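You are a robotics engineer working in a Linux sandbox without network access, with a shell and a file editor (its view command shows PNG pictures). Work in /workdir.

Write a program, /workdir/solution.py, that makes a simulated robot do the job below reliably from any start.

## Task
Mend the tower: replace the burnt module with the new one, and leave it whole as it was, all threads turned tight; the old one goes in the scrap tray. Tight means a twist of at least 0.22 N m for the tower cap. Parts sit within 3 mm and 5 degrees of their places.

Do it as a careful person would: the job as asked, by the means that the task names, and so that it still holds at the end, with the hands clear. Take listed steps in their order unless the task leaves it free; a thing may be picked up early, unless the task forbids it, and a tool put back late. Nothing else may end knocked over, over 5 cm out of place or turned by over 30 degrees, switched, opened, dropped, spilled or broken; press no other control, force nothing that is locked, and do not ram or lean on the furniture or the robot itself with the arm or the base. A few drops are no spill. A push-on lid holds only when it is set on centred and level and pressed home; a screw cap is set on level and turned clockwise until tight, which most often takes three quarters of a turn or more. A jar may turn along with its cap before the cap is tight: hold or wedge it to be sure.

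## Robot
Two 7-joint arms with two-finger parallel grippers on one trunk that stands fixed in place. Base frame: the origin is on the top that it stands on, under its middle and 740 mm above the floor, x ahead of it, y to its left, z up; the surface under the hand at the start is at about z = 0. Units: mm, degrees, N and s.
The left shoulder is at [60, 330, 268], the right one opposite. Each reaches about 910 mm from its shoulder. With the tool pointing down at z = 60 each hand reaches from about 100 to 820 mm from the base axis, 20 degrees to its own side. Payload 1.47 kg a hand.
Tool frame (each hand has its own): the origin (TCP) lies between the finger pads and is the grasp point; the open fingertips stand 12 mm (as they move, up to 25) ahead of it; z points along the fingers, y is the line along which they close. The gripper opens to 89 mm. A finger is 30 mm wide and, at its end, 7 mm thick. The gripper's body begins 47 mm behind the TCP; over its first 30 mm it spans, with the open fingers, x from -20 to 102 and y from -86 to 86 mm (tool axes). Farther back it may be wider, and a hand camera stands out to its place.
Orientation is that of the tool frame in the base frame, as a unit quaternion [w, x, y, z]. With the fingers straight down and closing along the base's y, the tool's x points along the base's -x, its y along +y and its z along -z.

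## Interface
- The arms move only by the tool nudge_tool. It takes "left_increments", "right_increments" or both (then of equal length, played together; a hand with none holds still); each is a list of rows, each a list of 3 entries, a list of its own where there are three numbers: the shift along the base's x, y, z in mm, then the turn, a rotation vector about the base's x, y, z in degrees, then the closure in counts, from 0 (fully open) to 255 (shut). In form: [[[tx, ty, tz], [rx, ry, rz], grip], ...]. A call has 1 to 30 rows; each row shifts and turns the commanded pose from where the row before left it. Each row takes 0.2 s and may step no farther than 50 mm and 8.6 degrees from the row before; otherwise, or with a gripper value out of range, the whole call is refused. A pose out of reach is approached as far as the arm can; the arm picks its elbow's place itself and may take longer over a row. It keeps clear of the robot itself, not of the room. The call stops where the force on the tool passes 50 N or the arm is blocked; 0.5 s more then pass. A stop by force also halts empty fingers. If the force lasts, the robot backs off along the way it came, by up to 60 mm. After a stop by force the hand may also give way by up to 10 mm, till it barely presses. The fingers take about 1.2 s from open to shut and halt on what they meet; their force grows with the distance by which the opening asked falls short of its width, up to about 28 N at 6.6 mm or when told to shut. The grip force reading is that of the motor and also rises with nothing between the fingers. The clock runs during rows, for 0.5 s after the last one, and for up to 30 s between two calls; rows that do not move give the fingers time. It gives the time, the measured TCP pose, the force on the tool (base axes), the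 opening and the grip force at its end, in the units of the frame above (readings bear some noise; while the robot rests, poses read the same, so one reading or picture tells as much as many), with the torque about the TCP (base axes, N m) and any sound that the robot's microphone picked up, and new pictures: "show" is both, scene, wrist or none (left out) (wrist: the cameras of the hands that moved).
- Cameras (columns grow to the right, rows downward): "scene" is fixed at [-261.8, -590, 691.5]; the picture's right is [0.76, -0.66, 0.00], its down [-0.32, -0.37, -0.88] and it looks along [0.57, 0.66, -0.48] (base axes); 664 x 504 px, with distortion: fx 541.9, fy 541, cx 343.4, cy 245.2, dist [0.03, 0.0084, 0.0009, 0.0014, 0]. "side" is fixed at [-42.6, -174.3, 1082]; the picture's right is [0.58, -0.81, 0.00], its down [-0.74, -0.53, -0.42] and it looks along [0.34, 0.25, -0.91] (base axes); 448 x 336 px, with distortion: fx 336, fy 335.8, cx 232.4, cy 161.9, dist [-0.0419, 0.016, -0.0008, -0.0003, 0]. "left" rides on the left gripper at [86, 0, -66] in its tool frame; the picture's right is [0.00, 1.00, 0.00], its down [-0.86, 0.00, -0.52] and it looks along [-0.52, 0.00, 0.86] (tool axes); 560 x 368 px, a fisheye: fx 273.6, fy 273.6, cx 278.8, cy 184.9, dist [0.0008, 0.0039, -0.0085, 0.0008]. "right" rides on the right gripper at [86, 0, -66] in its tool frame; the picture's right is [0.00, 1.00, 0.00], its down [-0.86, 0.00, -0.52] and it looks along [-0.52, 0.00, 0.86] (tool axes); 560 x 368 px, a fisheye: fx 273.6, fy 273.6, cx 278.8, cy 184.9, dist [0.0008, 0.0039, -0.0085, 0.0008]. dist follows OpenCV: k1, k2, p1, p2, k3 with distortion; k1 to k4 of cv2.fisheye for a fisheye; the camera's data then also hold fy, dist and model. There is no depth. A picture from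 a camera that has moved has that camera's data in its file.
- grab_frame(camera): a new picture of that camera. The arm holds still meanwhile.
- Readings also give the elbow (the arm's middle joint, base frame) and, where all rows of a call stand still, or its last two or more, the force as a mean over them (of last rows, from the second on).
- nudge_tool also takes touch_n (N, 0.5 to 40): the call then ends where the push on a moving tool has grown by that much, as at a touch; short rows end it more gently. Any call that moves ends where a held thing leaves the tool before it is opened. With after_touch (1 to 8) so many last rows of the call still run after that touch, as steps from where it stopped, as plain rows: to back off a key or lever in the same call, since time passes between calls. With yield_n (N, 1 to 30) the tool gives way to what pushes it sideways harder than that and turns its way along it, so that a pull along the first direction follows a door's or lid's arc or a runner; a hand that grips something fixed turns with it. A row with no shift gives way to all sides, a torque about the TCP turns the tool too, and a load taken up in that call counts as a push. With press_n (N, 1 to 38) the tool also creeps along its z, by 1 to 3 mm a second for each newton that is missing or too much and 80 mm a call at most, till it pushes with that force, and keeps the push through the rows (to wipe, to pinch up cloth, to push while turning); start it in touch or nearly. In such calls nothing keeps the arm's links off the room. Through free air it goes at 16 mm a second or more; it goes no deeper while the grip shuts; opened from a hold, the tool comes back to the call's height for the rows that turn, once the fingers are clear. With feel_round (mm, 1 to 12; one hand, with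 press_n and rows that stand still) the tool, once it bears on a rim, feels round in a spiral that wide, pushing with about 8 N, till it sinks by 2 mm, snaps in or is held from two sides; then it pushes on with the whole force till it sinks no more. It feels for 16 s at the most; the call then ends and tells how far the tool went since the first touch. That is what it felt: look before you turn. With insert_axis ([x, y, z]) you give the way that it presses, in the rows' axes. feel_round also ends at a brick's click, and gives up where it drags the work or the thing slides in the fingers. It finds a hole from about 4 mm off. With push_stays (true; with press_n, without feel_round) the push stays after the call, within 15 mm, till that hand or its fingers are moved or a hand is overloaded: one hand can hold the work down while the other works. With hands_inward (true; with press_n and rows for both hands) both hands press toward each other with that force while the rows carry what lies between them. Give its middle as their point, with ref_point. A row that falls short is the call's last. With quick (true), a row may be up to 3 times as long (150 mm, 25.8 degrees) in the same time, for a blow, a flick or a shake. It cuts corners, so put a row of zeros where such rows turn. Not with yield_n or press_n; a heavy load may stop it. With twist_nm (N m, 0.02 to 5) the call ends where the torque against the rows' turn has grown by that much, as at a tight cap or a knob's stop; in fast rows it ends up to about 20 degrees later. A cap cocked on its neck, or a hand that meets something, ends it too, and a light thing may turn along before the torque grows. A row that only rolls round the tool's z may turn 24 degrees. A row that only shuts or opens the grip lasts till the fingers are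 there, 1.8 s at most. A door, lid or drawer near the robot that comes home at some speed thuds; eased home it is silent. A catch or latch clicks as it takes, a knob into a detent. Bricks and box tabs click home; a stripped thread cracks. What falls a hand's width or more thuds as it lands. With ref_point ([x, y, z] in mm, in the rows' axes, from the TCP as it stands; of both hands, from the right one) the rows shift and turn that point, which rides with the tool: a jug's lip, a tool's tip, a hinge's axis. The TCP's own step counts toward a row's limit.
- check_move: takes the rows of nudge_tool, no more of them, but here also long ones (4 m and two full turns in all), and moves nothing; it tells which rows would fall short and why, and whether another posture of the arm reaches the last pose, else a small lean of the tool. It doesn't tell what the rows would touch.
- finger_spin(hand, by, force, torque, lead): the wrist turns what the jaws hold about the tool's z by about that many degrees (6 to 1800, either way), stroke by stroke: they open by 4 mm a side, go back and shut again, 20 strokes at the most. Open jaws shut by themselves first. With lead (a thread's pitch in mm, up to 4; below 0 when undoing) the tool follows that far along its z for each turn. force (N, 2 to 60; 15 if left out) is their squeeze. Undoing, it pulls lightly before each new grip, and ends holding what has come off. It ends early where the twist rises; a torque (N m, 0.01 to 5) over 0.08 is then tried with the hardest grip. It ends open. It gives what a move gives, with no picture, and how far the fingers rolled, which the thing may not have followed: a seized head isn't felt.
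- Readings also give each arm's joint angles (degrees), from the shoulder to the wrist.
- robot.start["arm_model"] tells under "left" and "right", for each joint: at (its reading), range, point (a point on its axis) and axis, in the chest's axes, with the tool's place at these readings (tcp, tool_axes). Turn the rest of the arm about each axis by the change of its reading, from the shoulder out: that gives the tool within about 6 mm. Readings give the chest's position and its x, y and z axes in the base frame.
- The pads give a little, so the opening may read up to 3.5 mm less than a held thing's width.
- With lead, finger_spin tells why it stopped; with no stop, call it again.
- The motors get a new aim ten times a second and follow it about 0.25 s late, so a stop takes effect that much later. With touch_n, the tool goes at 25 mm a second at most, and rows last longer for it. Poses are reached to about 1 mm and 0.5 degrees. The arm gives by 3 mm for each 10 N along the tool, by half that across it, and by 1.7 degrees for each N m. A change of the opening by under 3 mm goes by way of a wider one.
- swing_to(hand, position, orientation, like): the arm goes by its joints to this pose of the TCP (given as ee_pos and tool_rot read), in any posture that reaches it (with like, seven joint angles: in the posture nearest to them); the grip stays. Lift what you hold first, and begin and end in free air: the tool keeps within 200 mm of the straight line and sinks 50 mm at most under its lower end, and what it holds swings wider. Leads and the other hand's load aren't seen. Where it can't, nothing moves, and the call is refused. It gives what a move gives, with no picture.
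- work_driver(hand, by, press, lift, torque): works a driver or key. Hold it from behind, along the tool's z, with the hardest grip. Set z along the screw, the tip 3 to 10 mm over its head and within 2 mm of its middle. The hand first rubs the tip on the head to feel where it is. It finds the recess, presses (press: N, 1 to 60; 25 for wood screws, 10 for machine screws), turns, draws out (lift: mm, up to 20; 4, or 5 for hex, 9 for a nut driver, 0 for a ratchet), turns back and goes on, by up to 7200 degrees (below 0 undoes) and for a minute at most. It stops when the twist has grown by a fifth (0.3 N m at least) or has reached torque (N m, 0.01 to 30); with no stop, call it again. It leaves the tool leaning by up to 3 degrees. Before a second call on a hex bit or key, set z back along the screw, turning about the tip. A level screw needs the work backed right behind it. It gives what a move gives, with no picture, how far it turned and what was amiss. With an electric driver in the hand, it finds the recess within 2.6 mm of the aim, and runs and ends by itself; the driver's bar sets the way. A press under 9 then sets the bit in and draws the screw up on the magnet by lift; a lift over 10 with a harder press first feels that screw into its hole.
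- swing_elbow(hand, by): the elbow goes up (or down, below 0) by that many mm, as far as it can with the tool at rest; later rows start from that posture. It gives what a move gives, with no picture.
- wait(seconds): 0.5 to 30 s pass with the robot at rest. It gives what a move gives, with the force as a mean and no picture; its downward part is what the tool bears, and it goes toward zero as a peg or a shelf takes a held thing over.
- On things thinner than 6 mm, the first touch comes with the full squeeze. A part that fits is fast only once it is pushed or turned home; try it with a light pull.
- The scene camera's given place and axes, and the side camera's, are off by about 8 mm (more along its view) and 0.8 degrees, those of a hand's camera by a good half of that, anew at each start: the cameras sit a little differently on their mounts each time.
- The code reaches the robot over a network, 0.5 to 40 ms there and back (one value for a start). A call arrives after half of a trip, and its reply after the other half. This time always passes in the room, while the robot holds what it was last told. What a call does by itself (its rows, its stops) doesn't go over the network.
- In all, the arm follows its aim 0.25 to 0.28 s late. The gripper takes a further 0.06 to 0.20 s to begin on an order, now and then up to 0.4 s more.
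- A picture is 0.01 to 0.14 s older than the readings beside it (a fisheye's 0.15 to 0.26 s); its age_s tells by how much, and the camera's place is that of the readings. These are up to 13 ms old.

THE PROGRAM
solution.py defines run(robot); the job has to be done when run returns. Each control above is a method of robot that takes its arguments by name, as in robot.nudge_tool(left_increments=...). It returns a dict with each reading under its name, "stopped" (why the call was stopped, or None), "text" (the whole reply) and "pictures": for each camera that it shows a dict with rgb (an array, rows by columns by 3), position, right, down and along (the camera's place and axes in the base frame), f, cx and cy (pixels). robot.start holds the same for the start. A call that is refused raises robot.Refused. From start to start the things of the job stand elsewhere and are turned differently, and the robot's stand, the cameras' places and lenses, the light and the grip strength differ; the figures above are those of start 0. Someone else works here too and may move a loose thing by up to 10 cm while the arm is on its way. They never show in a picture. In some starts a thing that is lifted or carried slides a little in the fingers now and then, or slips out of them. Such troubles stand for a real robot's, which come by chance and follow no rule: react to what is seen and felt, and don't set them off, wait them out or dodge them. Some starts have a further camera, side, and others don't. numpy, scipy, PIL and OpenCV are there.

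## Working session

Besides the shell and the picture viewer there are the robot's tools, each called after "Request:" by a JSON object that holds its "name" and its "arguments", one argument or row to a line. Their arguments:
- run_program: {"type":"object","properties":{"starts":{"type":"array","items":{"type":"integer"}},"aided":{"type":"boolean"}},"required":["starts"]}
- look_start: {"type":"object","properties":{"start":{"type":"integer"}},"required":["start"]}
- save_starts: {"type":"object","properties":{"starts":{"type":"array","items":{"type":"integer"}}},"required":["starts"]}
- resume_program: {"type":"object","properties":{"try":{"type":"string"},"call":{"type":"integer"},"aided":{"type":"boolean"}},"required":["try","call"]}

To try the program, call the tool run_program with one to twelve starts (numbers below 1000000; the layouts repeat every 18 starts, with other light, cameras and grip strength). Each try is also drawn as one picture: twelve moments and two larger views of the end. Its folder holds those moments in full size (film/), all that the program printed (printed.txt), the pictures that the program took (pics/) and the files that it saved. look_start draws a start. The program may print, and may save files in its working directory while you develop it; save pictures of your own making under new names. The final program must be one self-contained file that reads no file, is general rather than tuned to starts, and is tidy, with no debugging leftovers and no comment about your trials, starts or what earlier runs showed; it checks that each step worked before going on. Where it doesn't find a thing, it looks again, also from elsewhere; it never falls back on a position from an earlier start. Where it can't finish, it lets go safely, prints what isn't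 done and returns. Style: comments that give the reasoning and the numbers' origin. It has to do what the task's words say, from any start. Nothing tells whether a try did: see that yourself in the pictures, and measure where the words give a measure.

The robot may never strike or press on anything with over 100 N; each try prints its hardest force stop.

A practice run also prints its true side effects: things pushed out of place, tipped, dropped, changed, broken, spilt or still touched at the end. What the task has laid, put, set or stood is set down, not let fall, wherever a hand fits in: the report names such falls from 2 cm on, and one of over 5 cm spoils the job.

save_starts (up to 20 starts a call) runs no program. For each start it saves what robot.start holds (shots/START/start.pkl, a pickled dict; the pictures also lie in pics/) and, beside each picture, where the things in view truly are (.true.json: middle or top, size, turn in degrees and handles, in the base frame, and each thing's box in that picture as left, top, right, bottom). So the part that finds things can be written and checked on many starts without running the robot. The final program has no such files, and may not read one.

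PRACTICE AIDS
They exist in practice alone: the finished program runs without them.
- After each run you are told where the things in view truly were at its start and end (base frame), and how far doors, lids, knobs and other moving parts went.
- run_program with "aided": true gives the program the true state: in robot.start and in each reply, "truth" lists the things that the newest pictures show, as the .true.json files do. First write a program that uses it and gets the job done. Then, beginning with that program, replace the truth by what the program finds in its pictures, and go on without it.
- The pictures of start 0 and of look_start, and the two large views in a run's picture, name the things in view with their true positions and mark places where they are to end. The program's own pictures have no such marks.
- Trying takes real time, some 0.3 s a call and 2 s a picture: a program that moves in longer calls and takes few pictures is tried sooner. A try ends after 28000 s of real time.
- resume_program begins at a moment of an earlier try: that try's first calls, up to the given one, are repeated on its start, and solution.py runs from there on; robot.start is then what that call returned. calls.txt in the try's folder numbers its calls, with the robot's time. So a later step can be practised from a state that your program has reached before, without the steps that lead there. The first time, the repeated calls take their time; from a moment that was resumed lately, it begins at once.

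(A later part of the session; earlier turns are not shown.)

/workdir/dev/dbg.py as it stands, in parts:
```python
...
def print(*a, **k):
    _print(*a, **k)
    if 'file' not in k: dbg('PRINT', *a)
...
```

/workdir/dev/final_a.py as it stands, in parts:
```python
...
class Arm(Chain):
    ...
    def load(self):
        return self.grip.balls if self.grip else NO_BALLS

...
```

Request:
{"name": "run_program", "arguments": {
  "starts": [3603,5411,7213,9016,10817,12600,14401,16202,18004,19805,21606,23407]
}}

```text
start 3603: the program ran to its end; ended at 641 s after 397 calls; force stops 0; side effects: none; picture: runs/032_start3603/film.png
truly, at the start (base frame, mm): new module middle [240.0, -63.0, 19.0], turned 133.0 degrees; orange module middle [260.0, 200.0, 72.0], turned -90.0 degrees; red module middle [260.0, 200.0, 104.0], turned -90.0 degrees; tower cap middle [260.0, 200.0, 128.0], turned -90.0 degrees; burnt module middle [260.0, 200.0, 41.0], turned -90.0 degrees; scrap top [250.0, 490.0, 4.0], turned -90.0 degrees; tower leaflet middle [572.0, 321.0, 133.0], turned -104.0 degrees; scrap tray middle [250.0, 490.0, 15.0], turned -90.0 degrees
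truly, at the end (base frame, mm): new module middle [260.0, 201.0, 41.0], turned 79.0 degrees; orange module middle [260.0, 201.0, 72.0], turned -120.0 degrees; red module middle [260.0, 200.0, 104.0], turned -69.0 degrees; tower cap middle [260.0, 200.0, 128.0], turned -38.0 degrees; burnt module middle [249.0, 490.0, 23.0], turned 0.0 degrees; scrap top [250.0, 490.0, 4.0], turned -90.0 degrees; notebook middle [420.0, -350.0, 7.0], turned -96.0 degrees; scrap tray middle [250.0, 490.0, 15.0], turned -90.0 degrees; tower leaflet middle [572.0, 321.0, 133.0], turned -104.0 degrees
The tower is mended.

start 5411: the program ran to its end; ended at 717 s after 426 calls; force stops 0; side effects: none; picture: runs/032_start5411/film.png
truly, at the start (base frame, mm): new module middle [215.0, 120.0, 19.0], turned 175.0 degrees; orange module middle [260.0, 300.0, 72.0], turned -90.0 degrees; red module middle [260.0, 300.0, 104.0], turned -90.0 degrees; tower cap middle [260.0, 300.0, 128.0], turned -90.0 degrees; burnt module middle [260.0, 300.0, 41.0], turned -90.0 degrees; scrap top [250.0, 590.0, 4.0], turned -90.0 degrees; tower leaflet middle [513.0, 343.0, 133.0], turned -100.0 degrees; scrap tray middle [250.0, 590.0, 15.0], turned -90.0 degrees
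truly, at the end (base frame, mm): new module middle [260.0, 300.0, 41.0], turned 176.0 degrees; orange module middle [260.0, 299.0, 72.0], turned -19.0 degrees; red module middle [259.0, 300.0, 104.0], turned 100.0 degrees; tower cap middle [260.0, 300.0, 128.0], turned 168.0 degrees; burnt module middle [244.0, 585.0, 23.0], turned 0.0 degrees; scrap top [250.0, 590.0, 4.0], turned -90.0 degrees; tower leaflet middle [513.0, 343.0, 133.0], turned -100.0 degrees; scrap tray middle [250.0, 590.0, 15.0], turned -90.0 degrees
Trying again: there is no level way to that place.
Trying again: there is no level way to that place.
The tower is mended.

start 7213: the program ran to its end; ended at 1153 s after 690 calls; force stops 0; side effects: none; picture: runs/032_start7213/film.png
truly, at the start (base frame, mm): new module middle [15.0, 105.0, 19.0], turned -20.0 degrees; orange module middle [40.0, -200.0, 72.0], turned 90.0 degrees; red module middle [40.0, -200.0, 104.0], turned 90.0 degrees; tower cap middle [40.0, -200.0, 128.0], turned 90.0 degrees; burnt module middle [40.0, -200.0, 41.0], turned 90.0 degrees; scrap top [50.0, -490.0, 4.0], turned 90.0 degrees
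truly, at the end (base frame, mm): new module middle [40.0, -199.0, 41.0], turned 2.0 degrees; orange module middle [40.0, -199.0, 72.0], turned -167.0 degrees; red module middle [40.0, -199.0, 104.0], turned 140.0 degrees; tower cap middle [40.0, -200.0, 128.0], turned 12.0 degrees; burnt module middle [45.0, -485.0, 23.0], turned -12.0 degrees; scrap top [50.0, -490.0, 4.0], turned 90.0 degrees; tower leaflet middle [-177.0, -246.0, 133.0], turned 86.0 degrees
Trying again: the robot refused the way.
Trying again: there is no level way to that place.
Trying again: there is no level way to that place.
Trying again: the right arm found no clear route.
Trying again: the right arm found no clear route.
The tower is mended.

start 9016: the program ran to its end; ended at 744 s after 456 calls; force stops 0; side effects: none; picture: runs/032_start9016/film.png
truly, at the start (base frame, mm): new module middle [182.0, 16.0, 19.0], turned 148.0 degrees; orange module middle [260.0, 200.0, 72.0], turned -90.0 degrees; red module middle [260.0, 200.0, 104.0], turned -90.0 degrees; tower cap middle [260.0, 200.0, 128.0], turned -90.0 degrees; burnt module middle [260.0, 200.0, 41.0], turned -90.0 degrees; scrap top [250.0, 490.0, 4.0], turned -90.0 degrees; tower leaflet middle [539.0, 114.0, 133.0], turned -107.0 degrees; scrap tray middle [250.0, 490.0, 15.0], turned -90.0 degrees; hard hat middle [480.0, 720.0, 70.0], turned -70.0 degrees
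truly, at the end (base frame, mm): new module middle [260.0, 200.0, 41.0], turned -172.0 degrees; orange module middle [260.0, 201.0, 72.0], turned -29.0 degrees; red module middle [260.0, 201.0, 104.0], turned 133.0 degrees; tower cap middle [260.0, 200.0, 128.0], turned 166.0 degrees; burnt module middle [246.0, 489.0, 23.0], turned 0.0 degrees; scrap top [250.0, 490.0, 4.0], turned -90.0 degrees; tower leaflet middle [539.0, 114.0, 133.0], turned -107.0 degrees
Trying again: there is no level way to that place.
Trying again: there is no level way to that place.
Trying again: there is no level way to that place.
Trying again: there is no level way to that place.
Trying again: there is no level way to that place.
Trying again: there is no level way to that place.
Trying again: there is no level way to that place.
Trying again: there is no level way to that place.
The tower is mended.

start 10817: the program ran to its end; ended at 721 s after 460 calls; force stops 0; side effects: none; picture: runs/032_start10817/film.png
truly, at the start (base frame, mm): new module middle [134.0, -91.0, 19.0], turned 84.0 degrees; orange module middle [260.0, 200.0, 72.0], turned -90.0 degrees; red module middle [260.0, 200.0, 104.0], turned -90.0 degrees; tower cap middle [260.0, 200.0, 128.0], turned -90.0 degrees; burnt module middle [260.0, 200.0, 41.0], turned -90.0 degrees; scrap top [250.0, 490.0, 4.0], turned -90.0 degrees; scrap tray middle [250.0, 490.0, 15.0], turned -90.0 degrees; tower leaflet middle [537.0, 71.0, 133.0], turned -108.0 degrees; hard hat middle [480.0, 720.0, 70.0], turned -70.0 degrees
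truly, at the end (base frame, mm): new module middle [260.0, 200.0, 41.0], turned 14.0 degrees; orange module middle [260.0, 200.0, 72.0], turned -69.0 degrees; red module middle [260.0, 200.0, 104.0], turned -121.0 degrees; tower cap middle [260.0, 200.0, 128.0], turned 133.0 degrees; burnt module middle [249.0, 491.0, 23.0], turned -150.0 degrees; scrap top [250.0, 490.0, 4.0], turned -90.0 degrees; tower leaflet middle [537.0, 71.0, 133.0], turned -108.0 degrees; scrap tray middle [250.0, 490.0, 15.0], turned -90.0 degrees
Trying again: the cap has moved.
Trying again: there is no level way to that place.
Trying again: there is no level way to that place.
Trying again: the robot refused the way.
The tower is mended.

start 12600: the program ran to its end; ended at 600 s after 363 calls; force stops 0; side effects: none; picture: runs/032_start12600/film.png
truly, at the start (base frame, mm): new module middle [221.0, -93.0, 19.0], turned 39.0 degrees; orange module middle [210.0, 100.0, 72.0], turned -90.0 degrees; red module middle [210.0, 100.0, 104.0], turned -90.0 degrees; tower cap middle [210.0, 100.0, 128.0], turned -90.0 degrees; burnt module middle [210.0, 100.0, 41.0], turned -90.0 degrees; scrap top [200.0, 390.0, 4.0], turned -90.0 degrees; hard hat middle [430.0, 620.0, 70.0], turned -70.0 degrees; notebook middle [370.0, -450.0, 7.0], turned -96.0 degrees; scrap tray middle [200.0, 390.0, 15.0], turned -90.0 degrees
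truly, at the end (base frame, mm): new module middle [210.0, 100.0, 41.0], turned -30.0 degrees; orange module middle [210.0, 100.0, 72.0], turned -71.0 degrees; red module middle [210.0, 100.0, 104.0], turned -161.0 degrees; tower cap middle [210.0, 100.0, 128.0], turned 166.0 degrees; burnt module middle [200.0, 395.0, 23.0], turned -150.0 degrees; scrap top [200.0, 390.0, 4.0], turned -90.0 degrees; scrap tray middle [200.0, 390.0, 15.0], turned -90.0 degrees; tower leaflet middle [525.0, 201.0, 133.0], turned -87.0 degrees; hard hat middle [430.0, 620.0, 70.0], turned -70.0 degrees
Trying again: the orange module is not in the fingers.
The tower is mended.

start 14401: the program ran to its end; ended at 615 s after 360 calls; force stops 0; side effects: none; picture: runs/032_start14401/film.png
truly, at the start (base frame, mm): new module middle [217.0, -253.0, 19.0], turned -165.0 degrees; orange module middle [210.0, -50.0, 72.0], turned -90.0 degrees; red module middle [210.0, -50.0, 104.0], turned -90.0 degrees; tower cap middle [210.0, -50.0, 128.0], turned -90.0 degrees; burnt module middle [210.0, -50.0, 41.0], turned -90.0 degrees; scrap top [200.0, 240.0, 4.0], turned -90.0 degrees; tower leaflet middle [521.0, -108.0, 133.0], turned -108.0 degrees
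truly, at the end (base frame, mm): new module middle [210.0, -50.0, 41.0], turned 105.0 degrees; orange module middle [210.0, -51.0, 72.0], turned -99.0 degrees; red module middle [210.0, -50.0, 104.0], turned -150.0 degrees; tower cap middle [210.0, -50.0, 128.0], turned -100.0 degrees; burnt module middle [201.0, 245.0, 23.0], turned -41.0 degrees; scrap top [200.0, 240.0, 4.0], turned -90.0 degrees; tower leaflet middle [521.0, -108.0, 133.0], turned -108.0 degrees
The tower is mended.

start 16202: the program ran to its end; ended at 619 s after 375 calls; force stops 0; side effects: none; picture: runs/032_start16202/film.png
truly, at the start (base frame, mm): new module middle [293.0, -9.0, 19.0], turned 12.0 degrees; orange module middle [400.0, 40.0, 72.0], turned 180.0 degrees; red module middle [400.0, 40.0, 104.0], turned -180.0 degrees; tower cap middle [400.0, 40.0, 128.0], turned -180.0 degrees; burnt module middle [400.0, 40.0, 41.0], turned 180.0 degrees; scrap top [690.0, 50.0, 4.0], turned 180.0 degrees; tower leaflet middle [478.0, -272.0, 133.0], turned -161.0 degrees
truly, at the end (base frame, mm): new module middle [399.0, 40.0, 41.0], turned 33.0 degrees; orange module middle [400.0, 40.0, 72.0], turned 131.0 degrees; red module middle [400.0, 40.0, 104.0], turned -179.0 degrees; tower cap middle [400.0, 40.0, 128.0], turned 26.0 degrees; burnt module middle [694.0, 51.0, 23.0], turned -101.0 degrees; scrap top [690.0, 50.0, 4.0], turned -180.0 degrees; tower leaflet middle [478.0, -272.0, 133.0], turned -161.0 degrees; scrap tray middle [690.0, 50.0, 15.0], turned -180.0 degrees
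Trying again: the arm was stopped on its way.
Trying again: the orange module is not in the fingers.
The tower is mended.

start 18004: the program ran to its end; ended at 579 s after 349 calls; force stops 0; side effects: none; picture: runs/032_start18004/film.png
truly, at the start (base frame, mm): new module middle [201.0, -23.0, 19.0], turned 163.0 degrees; orange module middle [260.0, 200.0, 72.0], turned -90.0 degrees; red module middle [260.0, 200.0, 104.0], turned -90.0 degrees; tower cap middle [260.0, 200.0, 128.0], turned -90.0 degrees; burnt module middle [260.0, 200.0, 41.0], turned -90.0 degrees; scrap top [250.0, 490.0, 4.0], turned -90.0 degrees; tower leaflet middle [537.0, 174.0, 133.0], turned -73.0 degrees; scrap tray middle [250.0, 490.0, 15.0], turned -90.0 degrees; hard hat middle [480.0, 720.0, 70.0], turned -70.0 degrees
truly, at the end (base frame, mm): new module middle [261.0, 200.0, 41.0], turned 123.0 degrees; orange module middle [261.0, 200.0, 72.0], turned 120.0 degrees; red module middle [261.0, 200.0, 104.0], turned -50.0 degrees; tower cap middle [260.0, 200.0, 128.0], turned 92.0 degrees; burnt module middle [255.0, 485.0, 23.0], turned -50.0 degrees; scrap top [250.0, 490.0, 4.0], turned -90.0 degrees; tower leaflet middle [537.0, 174.0, 133.0], turned -73.0 degrees; scrap tray middle [250.0, 490.0, 15.0], turned -90.0 degrees
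The tower is mended.

start 19805: the program ran to its end; ended at 658 s after 427 calls; force stops 0; side effects: none; picture: runs/032_start19805/film.png
truly, at the start (base frame, mm): new module middle [343.0, -76.0, 19.0], turned -83.0 degrees; orange module middle [210.0, 200.0, 72.0], turned -90.0 degrees; red module middle [210.0, 200.0, 104.0], turned -90.0 degrees; tower cap middle [210.0, 200.0, 128.0], turned -90.0 degrees; burnt module middle [210.0, 200.0, 41.0], turned -90.0 degrees; scrap top [200.0, 490.0, 4.0], turned -90.0 degrees; tower leaflet middle [541.0, 278.0, 133.0], turned -89.0 degrees; hard hat middle [430.0, 720.0, 70.0], turned -70.0 degrees; scrap tray middle [200.0, 490.0, 15.0], turned -90.0 degrees
truly, at the end (base frame, mm): new module middle [210.0, 200.0, 41.0], turned 58.0 degrees; orange module middle [210.0, 200.0, 72.0], turned -59.0 degrees; red module middle [211.0, 200.0, 104.0], turned -170.0 degrees; tower cap middle [210.0, 200.0, 128.0], turned 48.0 degrees; burnt module middle [200.0, 490.0, 23.0], turned -80.0 degrees; scrap top [200.0, 490.0, 4.0], turned -90.0 degrees; scrap tray middle [200.0, 490.0, 15.0], turned -90.0 degrees; tower leaflet middle [541.0, 278.0, 133.0], turned -89.0 degrees; hard hat middle [430.0, 720.0, 70.0], turned -70.0 degrees
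The tower is mended.

start 21606: the program ran to its end; ended at 633 s after 383 calls; force stops 0; side effects: none; picture: runs/032_start21606/film.png
truly, at the start (base frame, mm): new module middle [221.0, -5.0, 19.0], turned -153.0 degrees; orange module middle [260.0, 200.0, 72.0], turned -90.0 degrees; red module middle [260.0, 200.0, 104.0], turned -90.0 degrees; tower cap middle [260.0, 200.0, 128.0], turned -90.0 degrees; burnt module middle [260.0, 200.0, 41.0], turned -90.0 degrees; scrap top [250.0, 490.0, 4.0], turned -90.0 degrees; scrap tray middle [250.0, 490.0, 15.0], turned -90.0 degrees; tower leaflet middle [587.0, 293.0, 133.0], turned -109.0 degrees; hard hat middle [480.0, 720.0, 70.0], turned -70.0 degrees
truly, at the end (base frame, mm): new module middle [260.0, 200.0, 41.0], turned 134.0 degrees; orange module middle [260.0, 200.0, 72.0], turned -70.0 degrees; red module middle [260.0, 200.0, 104.0], turned -140.0 degrees; tower cap middle [260.0, 200.0, 128.0], turned -7.0 degrees; burnt module middle [255.0, 490.0, 23.0], turned -30.0 degrees; scrap top [250.0, 490.0, 4.0], turned -90.0 degrees; scrap tray middle [250.0, 490.0, 15.0], turned -90.0 degrees; tower leaflet middle [587.0, 293.0, 133.0], turned -109.0 degrees
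Trying again: the new module is not where it was.
The tower is mended.

start 23407: the program ran to its end; ended at 733 s after 438 calls; force stops 0; side effects: none; picture: runs/032_start23407/film.png
truly, at the start (base frame, mm): new module middle [270.0, 212.0, 19.0], turned 62.0 degrees; orange module middle [260.0, 300.0, 72.0], turned -90.0 degrees; red module middle [260.0, 300.0, 104.0], turned -90.0 degrees; tower cap middle [260.0, 300.0, 128.0], turned -90.0 degrees; burnt module middle [260.0, 300.0, 41.0], turned -90.0 degrees; scrap top [250.0, 590.0, 4.0], turned -90.0 degrees; tower leaflet middle [452.0, 365.0, 133.0], turned -87.0 degrees; scrap tray middle [250.0, 590.0, 15.0], turned -90.0 degrees; hard hat middle [480.0, 820.0, 70.0], turned -70.0 degrees; notebook middle [420.0, -250.0, 7.0], turned -96.0 degrees
truly, at the end (base frame, mm): new module middle [259.0, 300.0, 41.0], turned 71.0 degrees; orange module middle [259.0, 299.0, 72.0], turned 0.0 degrees; red module middle [260.0, 299.0, 104.0], turned -1.0 degrees; tower cap middle [260.0, 300.0, 128.0], turned 101.0 degrees; burnt module middle [246.0, 590.0, 23.0], turned 120.0 degrees; scrap top [250.0, 590.0, 4.0], turned -90.0 degrees; tower leaflet middle [452.0, 365.0, 133.0], turned -87.0 degrees
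Trying again: there is no level way to that place.
The tower is mended.
```

View /workdir/runs/032_start16202/film.png

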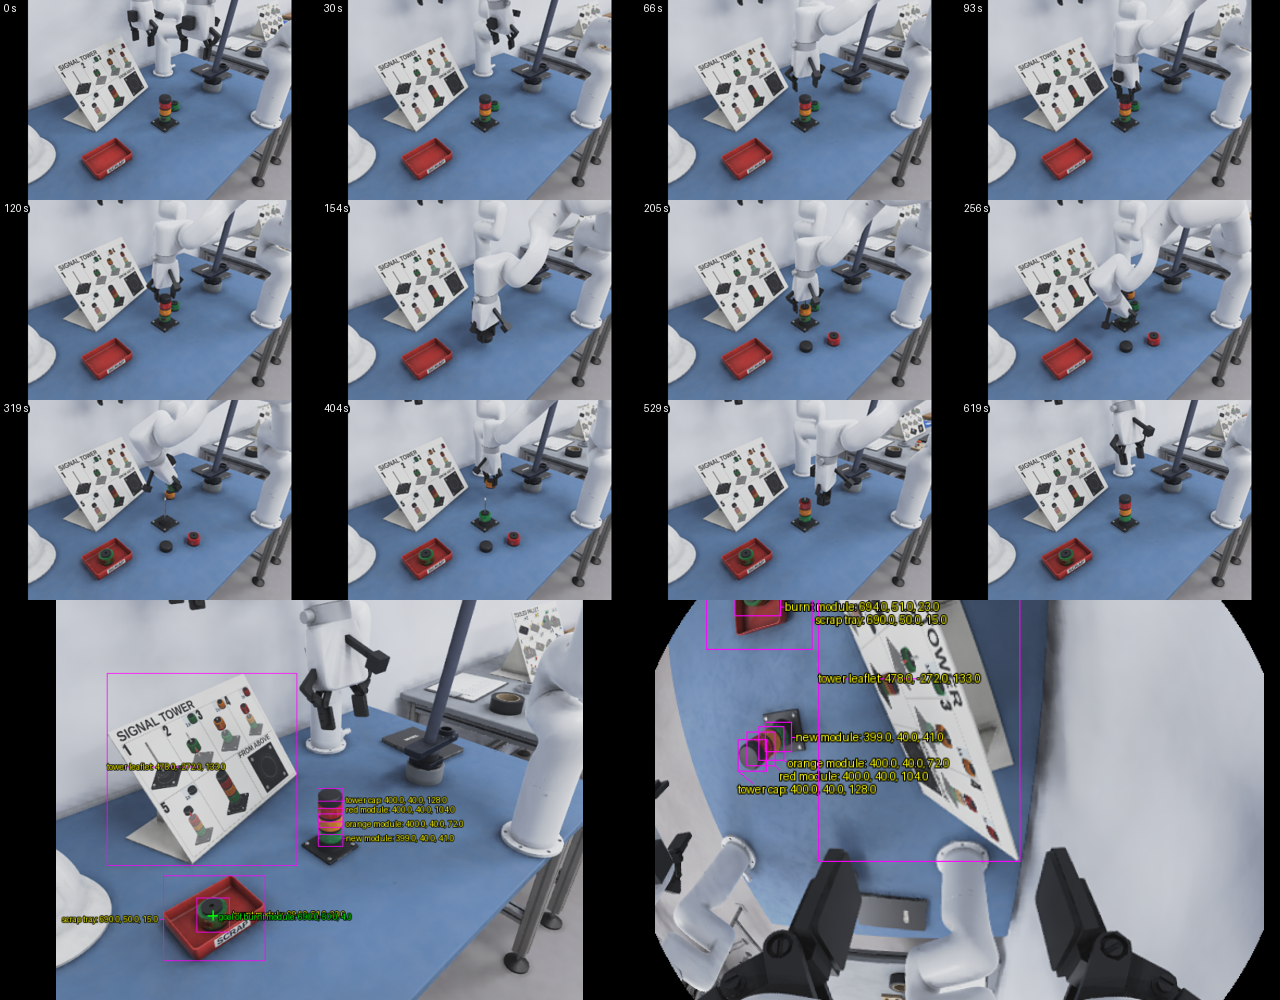

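Request:
{"name": "run_program", "arguments": {
  "starts": [25208,27009,28810,30612,32414,34215,360008,378009,396010,414012,432014,450015]
}}

```text
start 25208: the program ran to its end; ended at 642 s after 394 calls; force stops 0; side effects: none; picture: runs/033_start25208/film.png
truly, at the start (base frame, mm): new module middle [199.0, -339.0, 19.0], turned -172.0 degrees; orange module middle [160.0, -200.0, 72.0], turned -90.0 degrees; red module middle [160.0, -200.0, 104.0], turned -90.0 degrees; tower cap middle [160.0, -200.0, 128.0], turned -90.0 degrees; burnt module middle [160.0, -200.0, 41.0], turned -90.0 degrees; scrap top [150.0, 90.0, 4.0], turned -90.0 degrees; tower leaflet middle [455.0, -297.0, 133.0], turned -107.0 degrees; notebook middle [320.0, -750.0, 7.0], turned -96.0 degrees; scrap tray middle [150.0, 90.0, 15.0], turned -90.0 degrees
truly, at the end (base frame, mm): new module middle [160.0, -201.0, 41.0], turned 129.0 degrees; orange module middle [160.0, -201.0, 72.0], turned 15.0 degrees; red module middle [160.0, -201.0, 104.0], turned -40.0 degrees; tower cap middle [160.0, -200.0, 128.0], turned 118.0 degrees; burnt module middle [150.0, 90.0, 23.0], turned -154.0 degrees; scrap top [150.0, 90.0, 4.0], turned -90.0 degrees; tower leaflet middle [455.0, -297.0, 133.0], turned -107.0 degrees; scrap tray middle [150.0, 90.0, 15.0], turned -90.0 degrees
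The tower is mended.

start 27009: the program ran to its end; ended at 642 s after 381 calls; force stops 0; side effects: none; picture: runs/033_start27009/film.png
truly, at the start (base frame, mm): new module middle [195.0, 69.0, 19.0], turned 109.0 degrees; orange module middle [260.0, 200.0, 72.0], turned -90.0 degrees; red module middle [260.0, 200.0, 104.0], turned -90.0 degrees; tower cap middle [260.0, 200.0, 128.0], turned -90.0 degrees; burnt module middle [260.0, 200.0, 41.0], turned -90.0 degrees; scrap top [250.0, 490.0, 4.0], turned -90.0 degrees; tower leaflet middle [502.0, 143.0, 133.0], turned -85.0 degrees; scrap tray middle [250.0, 490.0, 15.0], turned -90.0 degrees
truly, at the end (base frame, mm): new module middle [260.0, 200.0, 41.0], turned 116.0 degrees; orange module middle [260.0, 200.0, 72.0], turned -154.0 degrees; red module middle [261.0, 200.0, 104.0], turned -46.0 degrees; tower cap middle [260.0, 200.0, 128.0], turned -123.0 degrees; burnt module middle [250.0, 495.0, 23.0], turned -72.0 degrees; scrap top [250.0, 490.0, 4.0], turned -90.0 degrees; scrap tray middle [250.0, 490.0, 15.0], turned -90.0 degrees; tower leaflet middle [502.0, 143.0, 133.0], turned -85.0 degrees; notebook middle [420.0, -350.0, 7.0], turned -96.0 degrees; hard hat middle [480.0, 720.0, 70.0], turned -70.0 degrees
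Trying again: the orange module is not in the fingers.
The tower is mended.

start 28810: the program ran to its end; ended at 742 s after 459 calls; force stops 0; side effects: none; picture: runs/033_start28810/film.png
truly, at the start (base frame, mm): new module middle [316.0, 192.0, 19.0], turned 140.0 degrees; orange module middle [210.0, 250.0, 72.0], turned -90.0 degrees; red module middle [210.0, 250.0, 104.0], turned -90.0 degrees; tower cap middle [210.0, 250.0, 128.0], turned -90.0 degrees; burnt module middle [210.0, 250.0, 41.0], turned -90.0 degrees; scrap top [200.0, 540.0, 4.0], turned -90.0 degrees; tower leaflet middle [493.0, 382.0, 133.0], turned -84.0 degrees; scrap tray middle [200.0, 540.0, 15.0], turned -90.0 degrees; hard hat middle [430.0, 770.0, 70.0], turned -70.0 degrees
truly, at the end (base frame, mm): new module middle [210.0, 250.0, 41.0], turned 135.0 degrees; orange module middle [209.0, 250.0, 72.0], turned 11.0 degrees; red module middle [209.0, 250.0, 104.0], turned 176.0 degrees; tower cap middle [210.0, 250.0, 128.0], turned 20.0 degrees; burnt module middle [210.0, 540.0, 23.0], turned -50.0 degrees; scrap top [200.0, 540.0, 4.0], turned -90.0 degrees; tower leaflet middle [493.0, 382.0, 133.0], turned -84.0 degrees; scrap tray middle [200.0, 540.0, 15.0], turned -90.0 degrees
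Trying again: there is no level way to that place.
Trying again: there is no level way to that place.
Trying again: the robot refused the way.
Trying again: the red module is not in the fingers.
The tower is mended.

start 30612: the program ran to its end; ended at 621 s after 380 calls; force stops 0; side effects: none; picture: runs/033_start30612/film.png
truly, at the start (base frame, mm): new module middle [227.0, 180.0, 19.0], turned 147.0 degrees; orange module middle [400.0, 40.0, 72.0], turned 180.0 degrees; red module middle [400.0, 40.0, 104.0], turned -180.0 degrees; tower cap middle [400.0, 40.0, 128.0], turned -180.0 degrees; burnt module middle [400.0, 40.0, 41.0], turned 180.0 degrees; scrap top [690.0, 50.0, 4.0], turned 180.0 degrees; tower leaflet middle [438.0, -135.0, 133.0], turned -176.0 degrees
truly, at the end (base frame, mm): new module middle [399.0, 40.0, 41.0], turned -103.0 degrees; orange module middle [400.0, 40.0, 72.0], turned -170.0 degrees; red module middle [400.0, 40.0, 104.0], turned 100.0 degrees; tower cap middle [400.0, 40.0, 128.0], turned 167.0 degrees; burnt module middle [695.0, 46.0, 23.0], turned -160.0 degrees; scrap top [690.0, 50.0, 4.0], turned -180.0 degrees; tower leaflet middle [438.0, -135.0, 133.0], turned -176.0 degrees; scrap tray middle [690.0, 50.0, 15.0], turned -180.0 degrees
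The tower is mended.

start 32414: the program ran to its end; ended at 682 s after 417 calls; force stops 0; side effects: none; picture: runs/033_start32414/film.png
truly, at the start (base frame, mm): new module middle [269.0, -293.0, 19.0], turned 88.0 degrees; orange module middle [160.0, -200.0, 72.0], turned -90.0 degrees; red module middle [160.0, -200.0, 104.0], turned -90.0 degrees; tower cap middle [160.0, -200.0, 128.0], turned -90.0 degrees; burnt module middle [160.0, -200.0, 41.0], turned -90.0 degrees; scrap top [150.0, 90.0, 4.0], turned -90.0 degrees; tower leaflet middle [451.0, -314.0, 133.0], turned -84.0 degrees
truly, at the end (base frame, mm): new module middle [160.0, -200.0, 41.0], turned 27.0 degrees; orange module middle [161.0, -200.0, 72.0], turned -130.0 degrees; red module middle [160.0, -200.0, 104.0], turned -50.0 degrees; tower cap middle [160.0, -200.0, 128.0], turned 71.0 degrees; burnt module middle [154.0, 96.0, 23.0], turned -130.0 degrees; scrap top [150.0, 90.0, 4.0], turned -90.0 degrees; tower leaflet middle [451.0, -314.0, 133.0], turned -84.0 degrees; scrap tray middle [150.0, 90.0, 15.0], turned -90.0 degrees
The tower is mended.

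start 34215: the program ran to its end; ended at 610 s after 383 calls; force stops 0; side effects: none; picture: runs/033_start34215/film.png
truly, at the start (base frame, mm): new module middle [191.0, 68.0, 19.0], turned -92.0 degrees; orange module middle [210.0, 150.0, 72.0], turned -90.0 degrees; red module middle [210.0, 150.0, 104.0], turned -90.0 degrees; tower cap middle [210.0, 150.0, 128.0], turned -90.0 degrees; burnt module middle [210.0, 150.0, 41.0], turned -90.0 degrees; scrap top [200.0, 440.0, 4.0], turned -90.0 degrees; tower leaflet middle [518.0, 87.0, 133.0], turned -71.0 degrees; scrap tray middle [200.0, 440.0, 15.0], turned -90.0 degrees; hard hat middle [430.0, 670.0, 70.0], turned -70.0 degrees
truly, at the end (base frame, mm): new module middle [210.0, 150.0, 41.0], turned -52.0 degrees; orange module middle [211.0, 150.0, 72.0], turned 169.0 degrees; red module middle [210.0, 151.0, 104.0], turned -42.0 degrees; tower cap middle [210.0, 150.0, 128.0], turned -37.0 degrees; burnt module middle [204.0, 441.0, 23.0], turned -11.0 degrees; scrap top [200.0, 440.0, 4.0], turned -90.0 degrees; tower leaflet middle [518.0, 87.0, 133.0], turned -71.0 degrees; notebook middle [370.0, -400.0, 7.0], turned -96.0 degrees
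Trying again: there is no level way to that place.
The tower is mended.

start 360008: the program ran to its end; ended at 662 s after 405 calls; force stops 0; side effects: none; picture: runs/033_start360008/film.png
truly, at the start (base frame, mm): new module middle [199.0, -339.0, 19.0], turned -172.0 degrees; orange module middle [160.0, -200.0, 72.0], turned -90.0 degrees; red module middle [160.0, -200.0, 104.0], turned -90.0 degrees; tower cap middle [160.0, -200.0, 128.0], turned -90.0 degrees; burnt module middle [160.0, -200.0, 41.0], turned -90.0 degrees; scrap top [150.0, 90.0, 4.0], turned -90.0 degrees; tower leaflet middle [455.0, -297.0, 133.0], turned -107.0 degrees
truly, at the end (base frame, mm): new module middle [160.0, -201.0, 41.0], turned 131.0 degrees; orange module middle [160.0, -201.0, 72.0], turned -90.0 degrees; red module middle [161.0, -200.0, 104.0], turned 60.0 degrees; tower cap middle [160.0, -200.0, 128.0], turned -33.0 degrees; burnt module middle [149.0, 85.0, 23.0], turned -150.0 degrees; scrap top [150.0, 90.0, 4.0], turned -90.0 degrees; scrap tray middle [150.0, 90.0, 15.0], turned -90.0 degrees
The tower is mended.

start 378009: the program ran to its end; ended at 568 s after 347 calls; force stops 0; side effects: none; picture: runs/033_start378009/film.png
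truly, at the start (base frame, mm): new module middle [195.0, 69.0, 19.0], turned 109.0 degrees; orange module middle [260.0, 200.0, 72.0], turned -90.0 degrees; red module middle [260.0, 200.0, 104.0], turned -90.0 degrees; tower cap middle [260.0, 200.0, 128.0], turned -90.0 degrees; burnt module middle [260.0, 200.0, 41.0], turned -90.0 degrees; scrap top [250.0, 490.0, 4.0], turned -90.0 degrees; tower leaflet middle [502.0, 143.0, 133.0], turned -85.0 degrees; hard hat middle [480.0, 720.0, 70.0], turned -70.0 degrees; scrap tray middle [250.0, 490.0, 15.0], turned -90.0 degrees
truly, at the end (base frame, mm): new module middle [260.0, 200.0, 41.0], turned 129.0 degrees; orange module middle [260.0, 200.0, 72.0], turned -141.0 degrees; red module middle [260.0, 200.0, 104.0], turned -90.0 degrees; tower cap middle [260.0, 200.0, 128.0], turned -162.0 degrees; burnt module middle [255.0, 490.0, 23.0], turned -73.0 degrees; scrap top [250.0, 490.0, 4.0], turned -90.0 degrees; scrap tray middle [250.0, 490.0, 15.0], turned -90.0 degrees; tower leaflet middle [502.0, 143.0, 133.0], turned -85.0 degrees; hard hat middle [480.0, 720.0, 70.0], turned -70.0 degrees
The tower is mended.

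start 396010: the program ran to its end; ended at 720 s after 436 calls; force stops 0; side effects: none; picture: runs/033_start396010/film.png
truly, at the start (base frame, mm): new module middle [316.0, 192.0, 19.0], turned 140.0 degrees; orange module middle [210.0, 250.0, 72.0], turned -90.0 degrees; red module middle [210.0, 250.0, 104.0], turned -90.0 degrees; tower cap middle [210.0, 250.0, 128.0], turned -90.0 degrees; burnt module middle [210.0, 250.0, 41.0], turned -90.0 degrees; scrap top [200.0, 540.0, 4.0], turned -90.0 degrees; tower leaflet middle [493.0, 382.0, 133.0], turned -84.0 degrees
truly, at the end (base frame, mm): new module middle [210.0, 251.0, 41.0], turned 140.0 degrees; orange module middle [210.0, 250.0, 72.0], turned -139.0 degrees; red module middle [210.0, 250.0, 104.0], turned -60.0 degrees; tower cap middle [210.0, 250.0, 128.0], turned -59.0 degrees; burnt module middle [205.0, 546.0, 23.0], turned -50.0 degrees; scrap top [200.0, 540.0, 4.0], turned -90.0 degrees; tower leaflet middle [493.0, 382.0, 133.0], turned -84.0 degrees; scrap tray middle [200.0, 540.0, 15.0], turned -90.0 degrees
Trying again: there is no level way to that place.
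The tower is mended.

start 414012: the program ran to its end; ended at 757 s after 522 calls; force stops 0; side effects: none; picture: runs/033_start414012/film.png
truly, at the start (base frame, mm): new module middle [227.0, 180.0, 19.0], turned 147.0 degrees; orange module middle [400.0, 40.0, 72.0], turned 180.0 degrees; red module middle [400.0, 40.0, 104.0], turned -180.0 degrees; tower cap middle [400.0, 40.0, 128.0], turned -180.0 degrees; burnt module middle [400.0, 40.0, 41.0], turned 180.0 degrees; scrap top [690.0, 50.0, 4.0], turned 180.0 degrees; tower leaflet middle [438.0, -135.0, 133.0], turned -176.0 degrees
truly, at the end (base frame, mm): new module middle [401.0, 40.0, 41.0], turned -123.0 degrees; orange module middle [400.0, 40.0, 72.0], turned -180.0 degrees; red module middle [401.0, 40.0, 104.0], turned -179.0 degrees; tower cap middle [400.0, 40.0, 128.0], turned -91.0 degrees; burnt module middle [686.0, 50.0, 23.0], turned -160.0 degrees; scrap top [690.0, 50.0, 4.0], turned 180.0 degrees; tower leaflet middle [438.0, -135.0, 133.0], turned -176.0 degrees
The tower is mended.

start 432014: the program ran to its end; ended at 709 s after 449 calls; force stops 0; side effects: none; picture: runs/033_start432014/film.png
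truly, at the start (base frame, mm): new module middle [269.0, -293.0, 19.0], turned 88.0 degrees; orange module middle [160.0, -200.0, 72.0], turned -90.0 degrees; red module middle [160.0, -200.0, 104.0], turned -90.0 degrees; tower cap middle [160.0, -200.0, 128.0], turned -90.0 degrees; burnt module middle [160.0, -200.0, 41.0], turned -90.0 degrees; scrap top [150.0, 90.0, 4.0], turned -90.0 degrees; tower leaflet middle [451.0, -314.0, 133.0], turned -84.0 degrees; scrap tray middle [150.0, 90.0, 15.0], turned -90.0 degrees
truly, at the end (base frame, mm): new module middle [160.0, -200.0, 41.0], turned -4.0 degrees; orange module middle [161.0, -200.0, 72.0], turned -101.0 degrees; red module middle [161.0, -200.0, 104.0], turned -49.0 degrees; tower cap middle [160.0, -200.0, 128.0], turned 154.0 degrees; burnt module middle [151.0, 85.0, 23.0], turned -102.0 degrees; scrap top [150.0, 90.0, 4.0], turned -90.0 degrees; scrap tray middle [150.0, 90.0, 15.0], turned -90.0 degrees; tower leaflet middle [451.0, -314.0, 133.0], turned -84.0 degrees; notebook middle [320.0, -750.0, 7.0], turned -96.0 degrees
Trying again: the cap is not in the fingers.
The tower is mended.

start 450015: the program ran to its end; ended at 579 s after 365 calls; force stops 0; side effects: none; picture: runs/033_start450015/film.png
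truly, at the start (base frame, mm): new module middle [191.0, 68.0, 19.0], turned -92.0 degrees; orange module middle [210.0, 150.0, 72.0], turned -90.0 degrees; red module middle [210.0, 150.0, 104.0], turned -90.0 degrees; tower cap middle [210.0, 150.0, 128.0], turned -90.0 degrees; burnt module middle [210.0, 150.0, 41.0], turned -90.0 degrees; scrap top [200.0, 440.0, 4.0], turned -90.0 degrees; tower leaflet middle [518.0, 87.0, 133.0], turned -71.0 degrees; hard hat middle [430.0, 670.0, 70.0], turned -70.0 degrees; scrap tray middle [200.0, 440.0, 15.0], turned -90.0 degrees
truly, at the end (base frame, mm): new module middle [210.0, 150.0, 41.0], turned -52.0 degrees; orange module middle [210.0, 150.0, 72.0], turned -79.0 degrees; red module middle [210.0, 151.0, 104.0], turned -111.0 degrees; tower cap middle [210.0, 150.0, 128.0], turned -82.0 degrees; burnt module middle [206.0, 446.0, 23.0], turned -20.0 degrees; scrap top [200.0, 440.0, 4.0], turned -90.0 degrees; tower leaflet middle [518.0, 87.0, 133.0], turned -71.0 degrees; scrap tray middle [200.0, 440.0, 15.0], turned -90.0 degrees
The tower is mended.
```

```bash
cd /workdir; cmp solution.py dev/final_a.py && echo same; ls runs/033_start432014 runs/033_start432014/pics | head -20; head -5 runs/033_start432014/calls.txt; cat runs/033_start432014/printed.txt; for r in 032_start12600 032_start16202 033_start27009 033_start28810 033_start432014; do echo "== $r"; python3 - <<E
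import glob,json
o=[]
for f in sorted(glob.glob('runs/$r/pics/*.json')):
    if 'true' in f or 'scene' in f or 'side' in f: continue
    p=json.load(open(f)); p=p.get('camera',p) if isinstance(p.get('camera'),dict) else p
    o.append(f.split('/')[-1][:3]+':%d'%p['position'][2])
print(' '.join(o))
E
done
```

```text
same
runs/033_start432014:
calls.txt
film
film.png
pics
printed.txt
solution.py

runs/033_start432014/pics:
000_left.json
000_left.png
000_right.json
000_right.png
000_scene.json
000_scene.png
000_side.json
000_side.png
006_left.json
006_left.png
013_left.json
1 1.1 s nudge_tool
2 2.4 s nudge_tool
3 8.8 s swing_to
4 10.1 s wait
5 10.1 s grab_frame
Trying again: the cap is not in the fingers.
The tower is mended.
== 032_start12600
000:455 000:422 008:304 012:304 016:366 020:304 024:303 030:256 036:256 039:256 043:255 047:218 099:257 107:158 116:157 126:258 135:157 143:157 163:228 174:267 184:167 192:168 204:206 214:106 222:106 228:103 232:38 237:103 244:205 256:61 263:167 267:101 272:165 280:267 286:155 292:157 296:91 301:157 311:258 334:183 339:157 343:91 349:156 356:258 399:209 404:382 406:382 410:365
== 032_start16202
000:414 000:393 008:366 012:304 015:366 019:303 023:405 027:257 030:266 034:256 037:256 042:189 095:259 103:157 112:156 122:259 130:155 138:157 147:270 157:366 163:172 166:127 184:208 193:110 201:110 207:104 212:40 219:104 227:204 240:60 246:168 251:102 258:367 263:155 267:128 271:168 275:101 281:168 288:270 301:157 309:158 313:93 317:157 325:260 333:179 339:158 344:93 354:157 366:259 411:211 415:306 417:306 421:405
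== 033_start27009
000:483 000:387 011:304 015:304 019:405 025:367 030:366 037:367 041:457 045:269 048:257 055:266 058:252 062:190 109:262 120:159 128:156 140:259 151:159 159:157 174:256 184:269 193:165 201:167 217:206 229:107 237:108 243:104 247:38 254:105 262:206 274:62 280:167 284:102 289:169 298:271 311:155 316:158 320:93 324:157 335:260 342:179 348:157 352:92 357:158 368:259 415:210 423:306 425:306 429:304
== 033_start28810
000:401 000:388 011:304 015:366 018:304 026:367 034:366 037:456 043:255 047:264 051:265 055:250 059:189 120:259 129:156 137:156 147:257 157:155 165:155 182:269 194:167 202:167 211:271 214:256 217:266 221:257 224:190 236:206 238:206 240:206 249:208 260:108 267:109 274:104 278:39 283:104 294:206 304:61 309:104 313:39 317:103 330:206 342:94 347:104 351:39 358:406 362:128 366:155 371:104 375:38 382:104 399:205 409:125 417:157 421:91 425:156 443:258 499:208 504:305 506:305 510:405
== 033_start432014
000:461 000:408 006:366 013:366 019:406 024:303 028:366 035:456 038:408 044:270 048:266 052:266 056:252 061:190 128:259 137:158 145:157 157:260 168:157 176:157 187:269 201:168 209:169 218:205 233:109 240:108 246:104 250:39 254:103 263:206 286:65 293:167 297:102 307:167 321:269 328:156 334:157 338:93 342:157 353:260 360:178 367:158 371:92 375:156 380:405 383:120 388:120 392:157 396:92 400:158 417:259 489:211 493:306 495:306 498:366
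```

```bash
cd /workdir; python3 - <<'E'
import glob,cv2,numpy as np
S={'032_start12600':(143,163,174),'032_start16202':(147,157,163),'033_start27009':(174,184,193),'033_start28810':(351,358,362),'033_start432014':(375,380,383)}
cols=[]
for r,cs in S.items():
    ims=[]
    for c in cs:
        im=cv2.resize(cv2.imread(glob.glob(f'runs/{r}/pics/{c:03d}_*.png')[0]),None,fx=.55,fy=.55); cv2.putText(im,f'{r[9:]}:{c}',(4,16),0,.55,(0,255,255),2); ims.append(im)
    cols.append(np.vstack(ims))
cv2.imwrite('v/m.png',np.hstack(cols))
E
```

```text
(no output)
```

View /workdir/v/m.png

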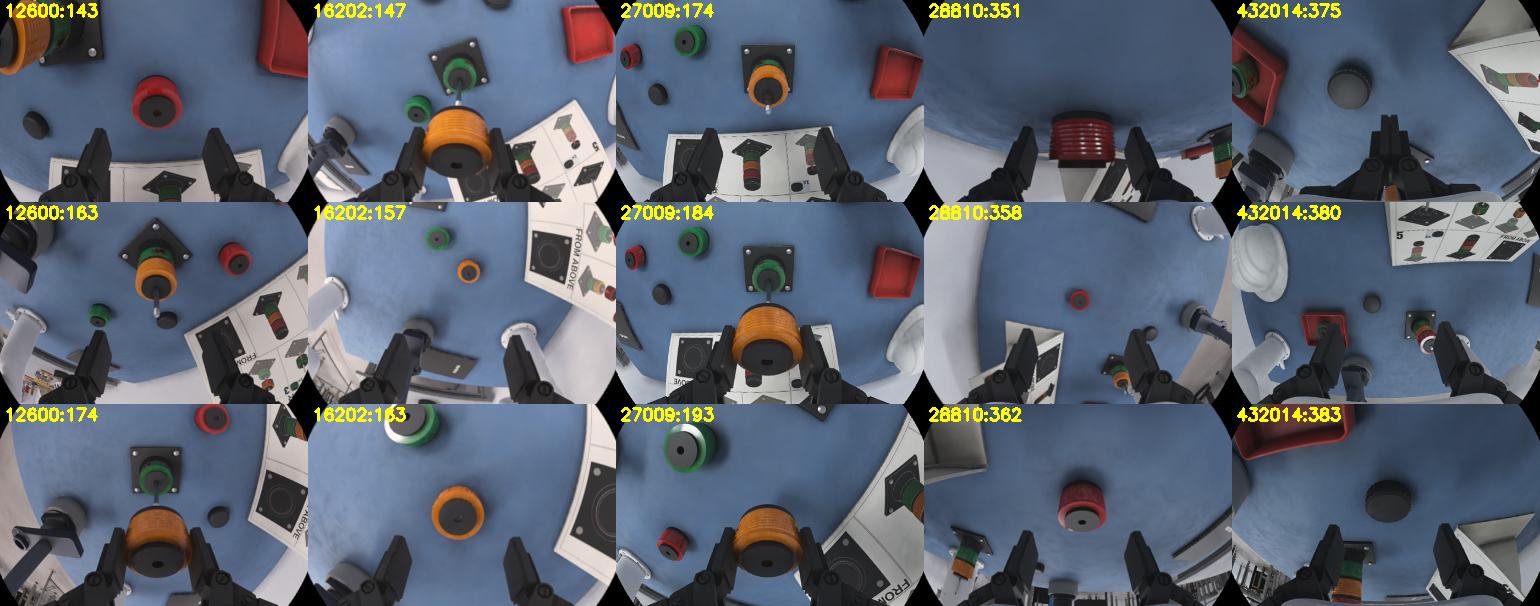

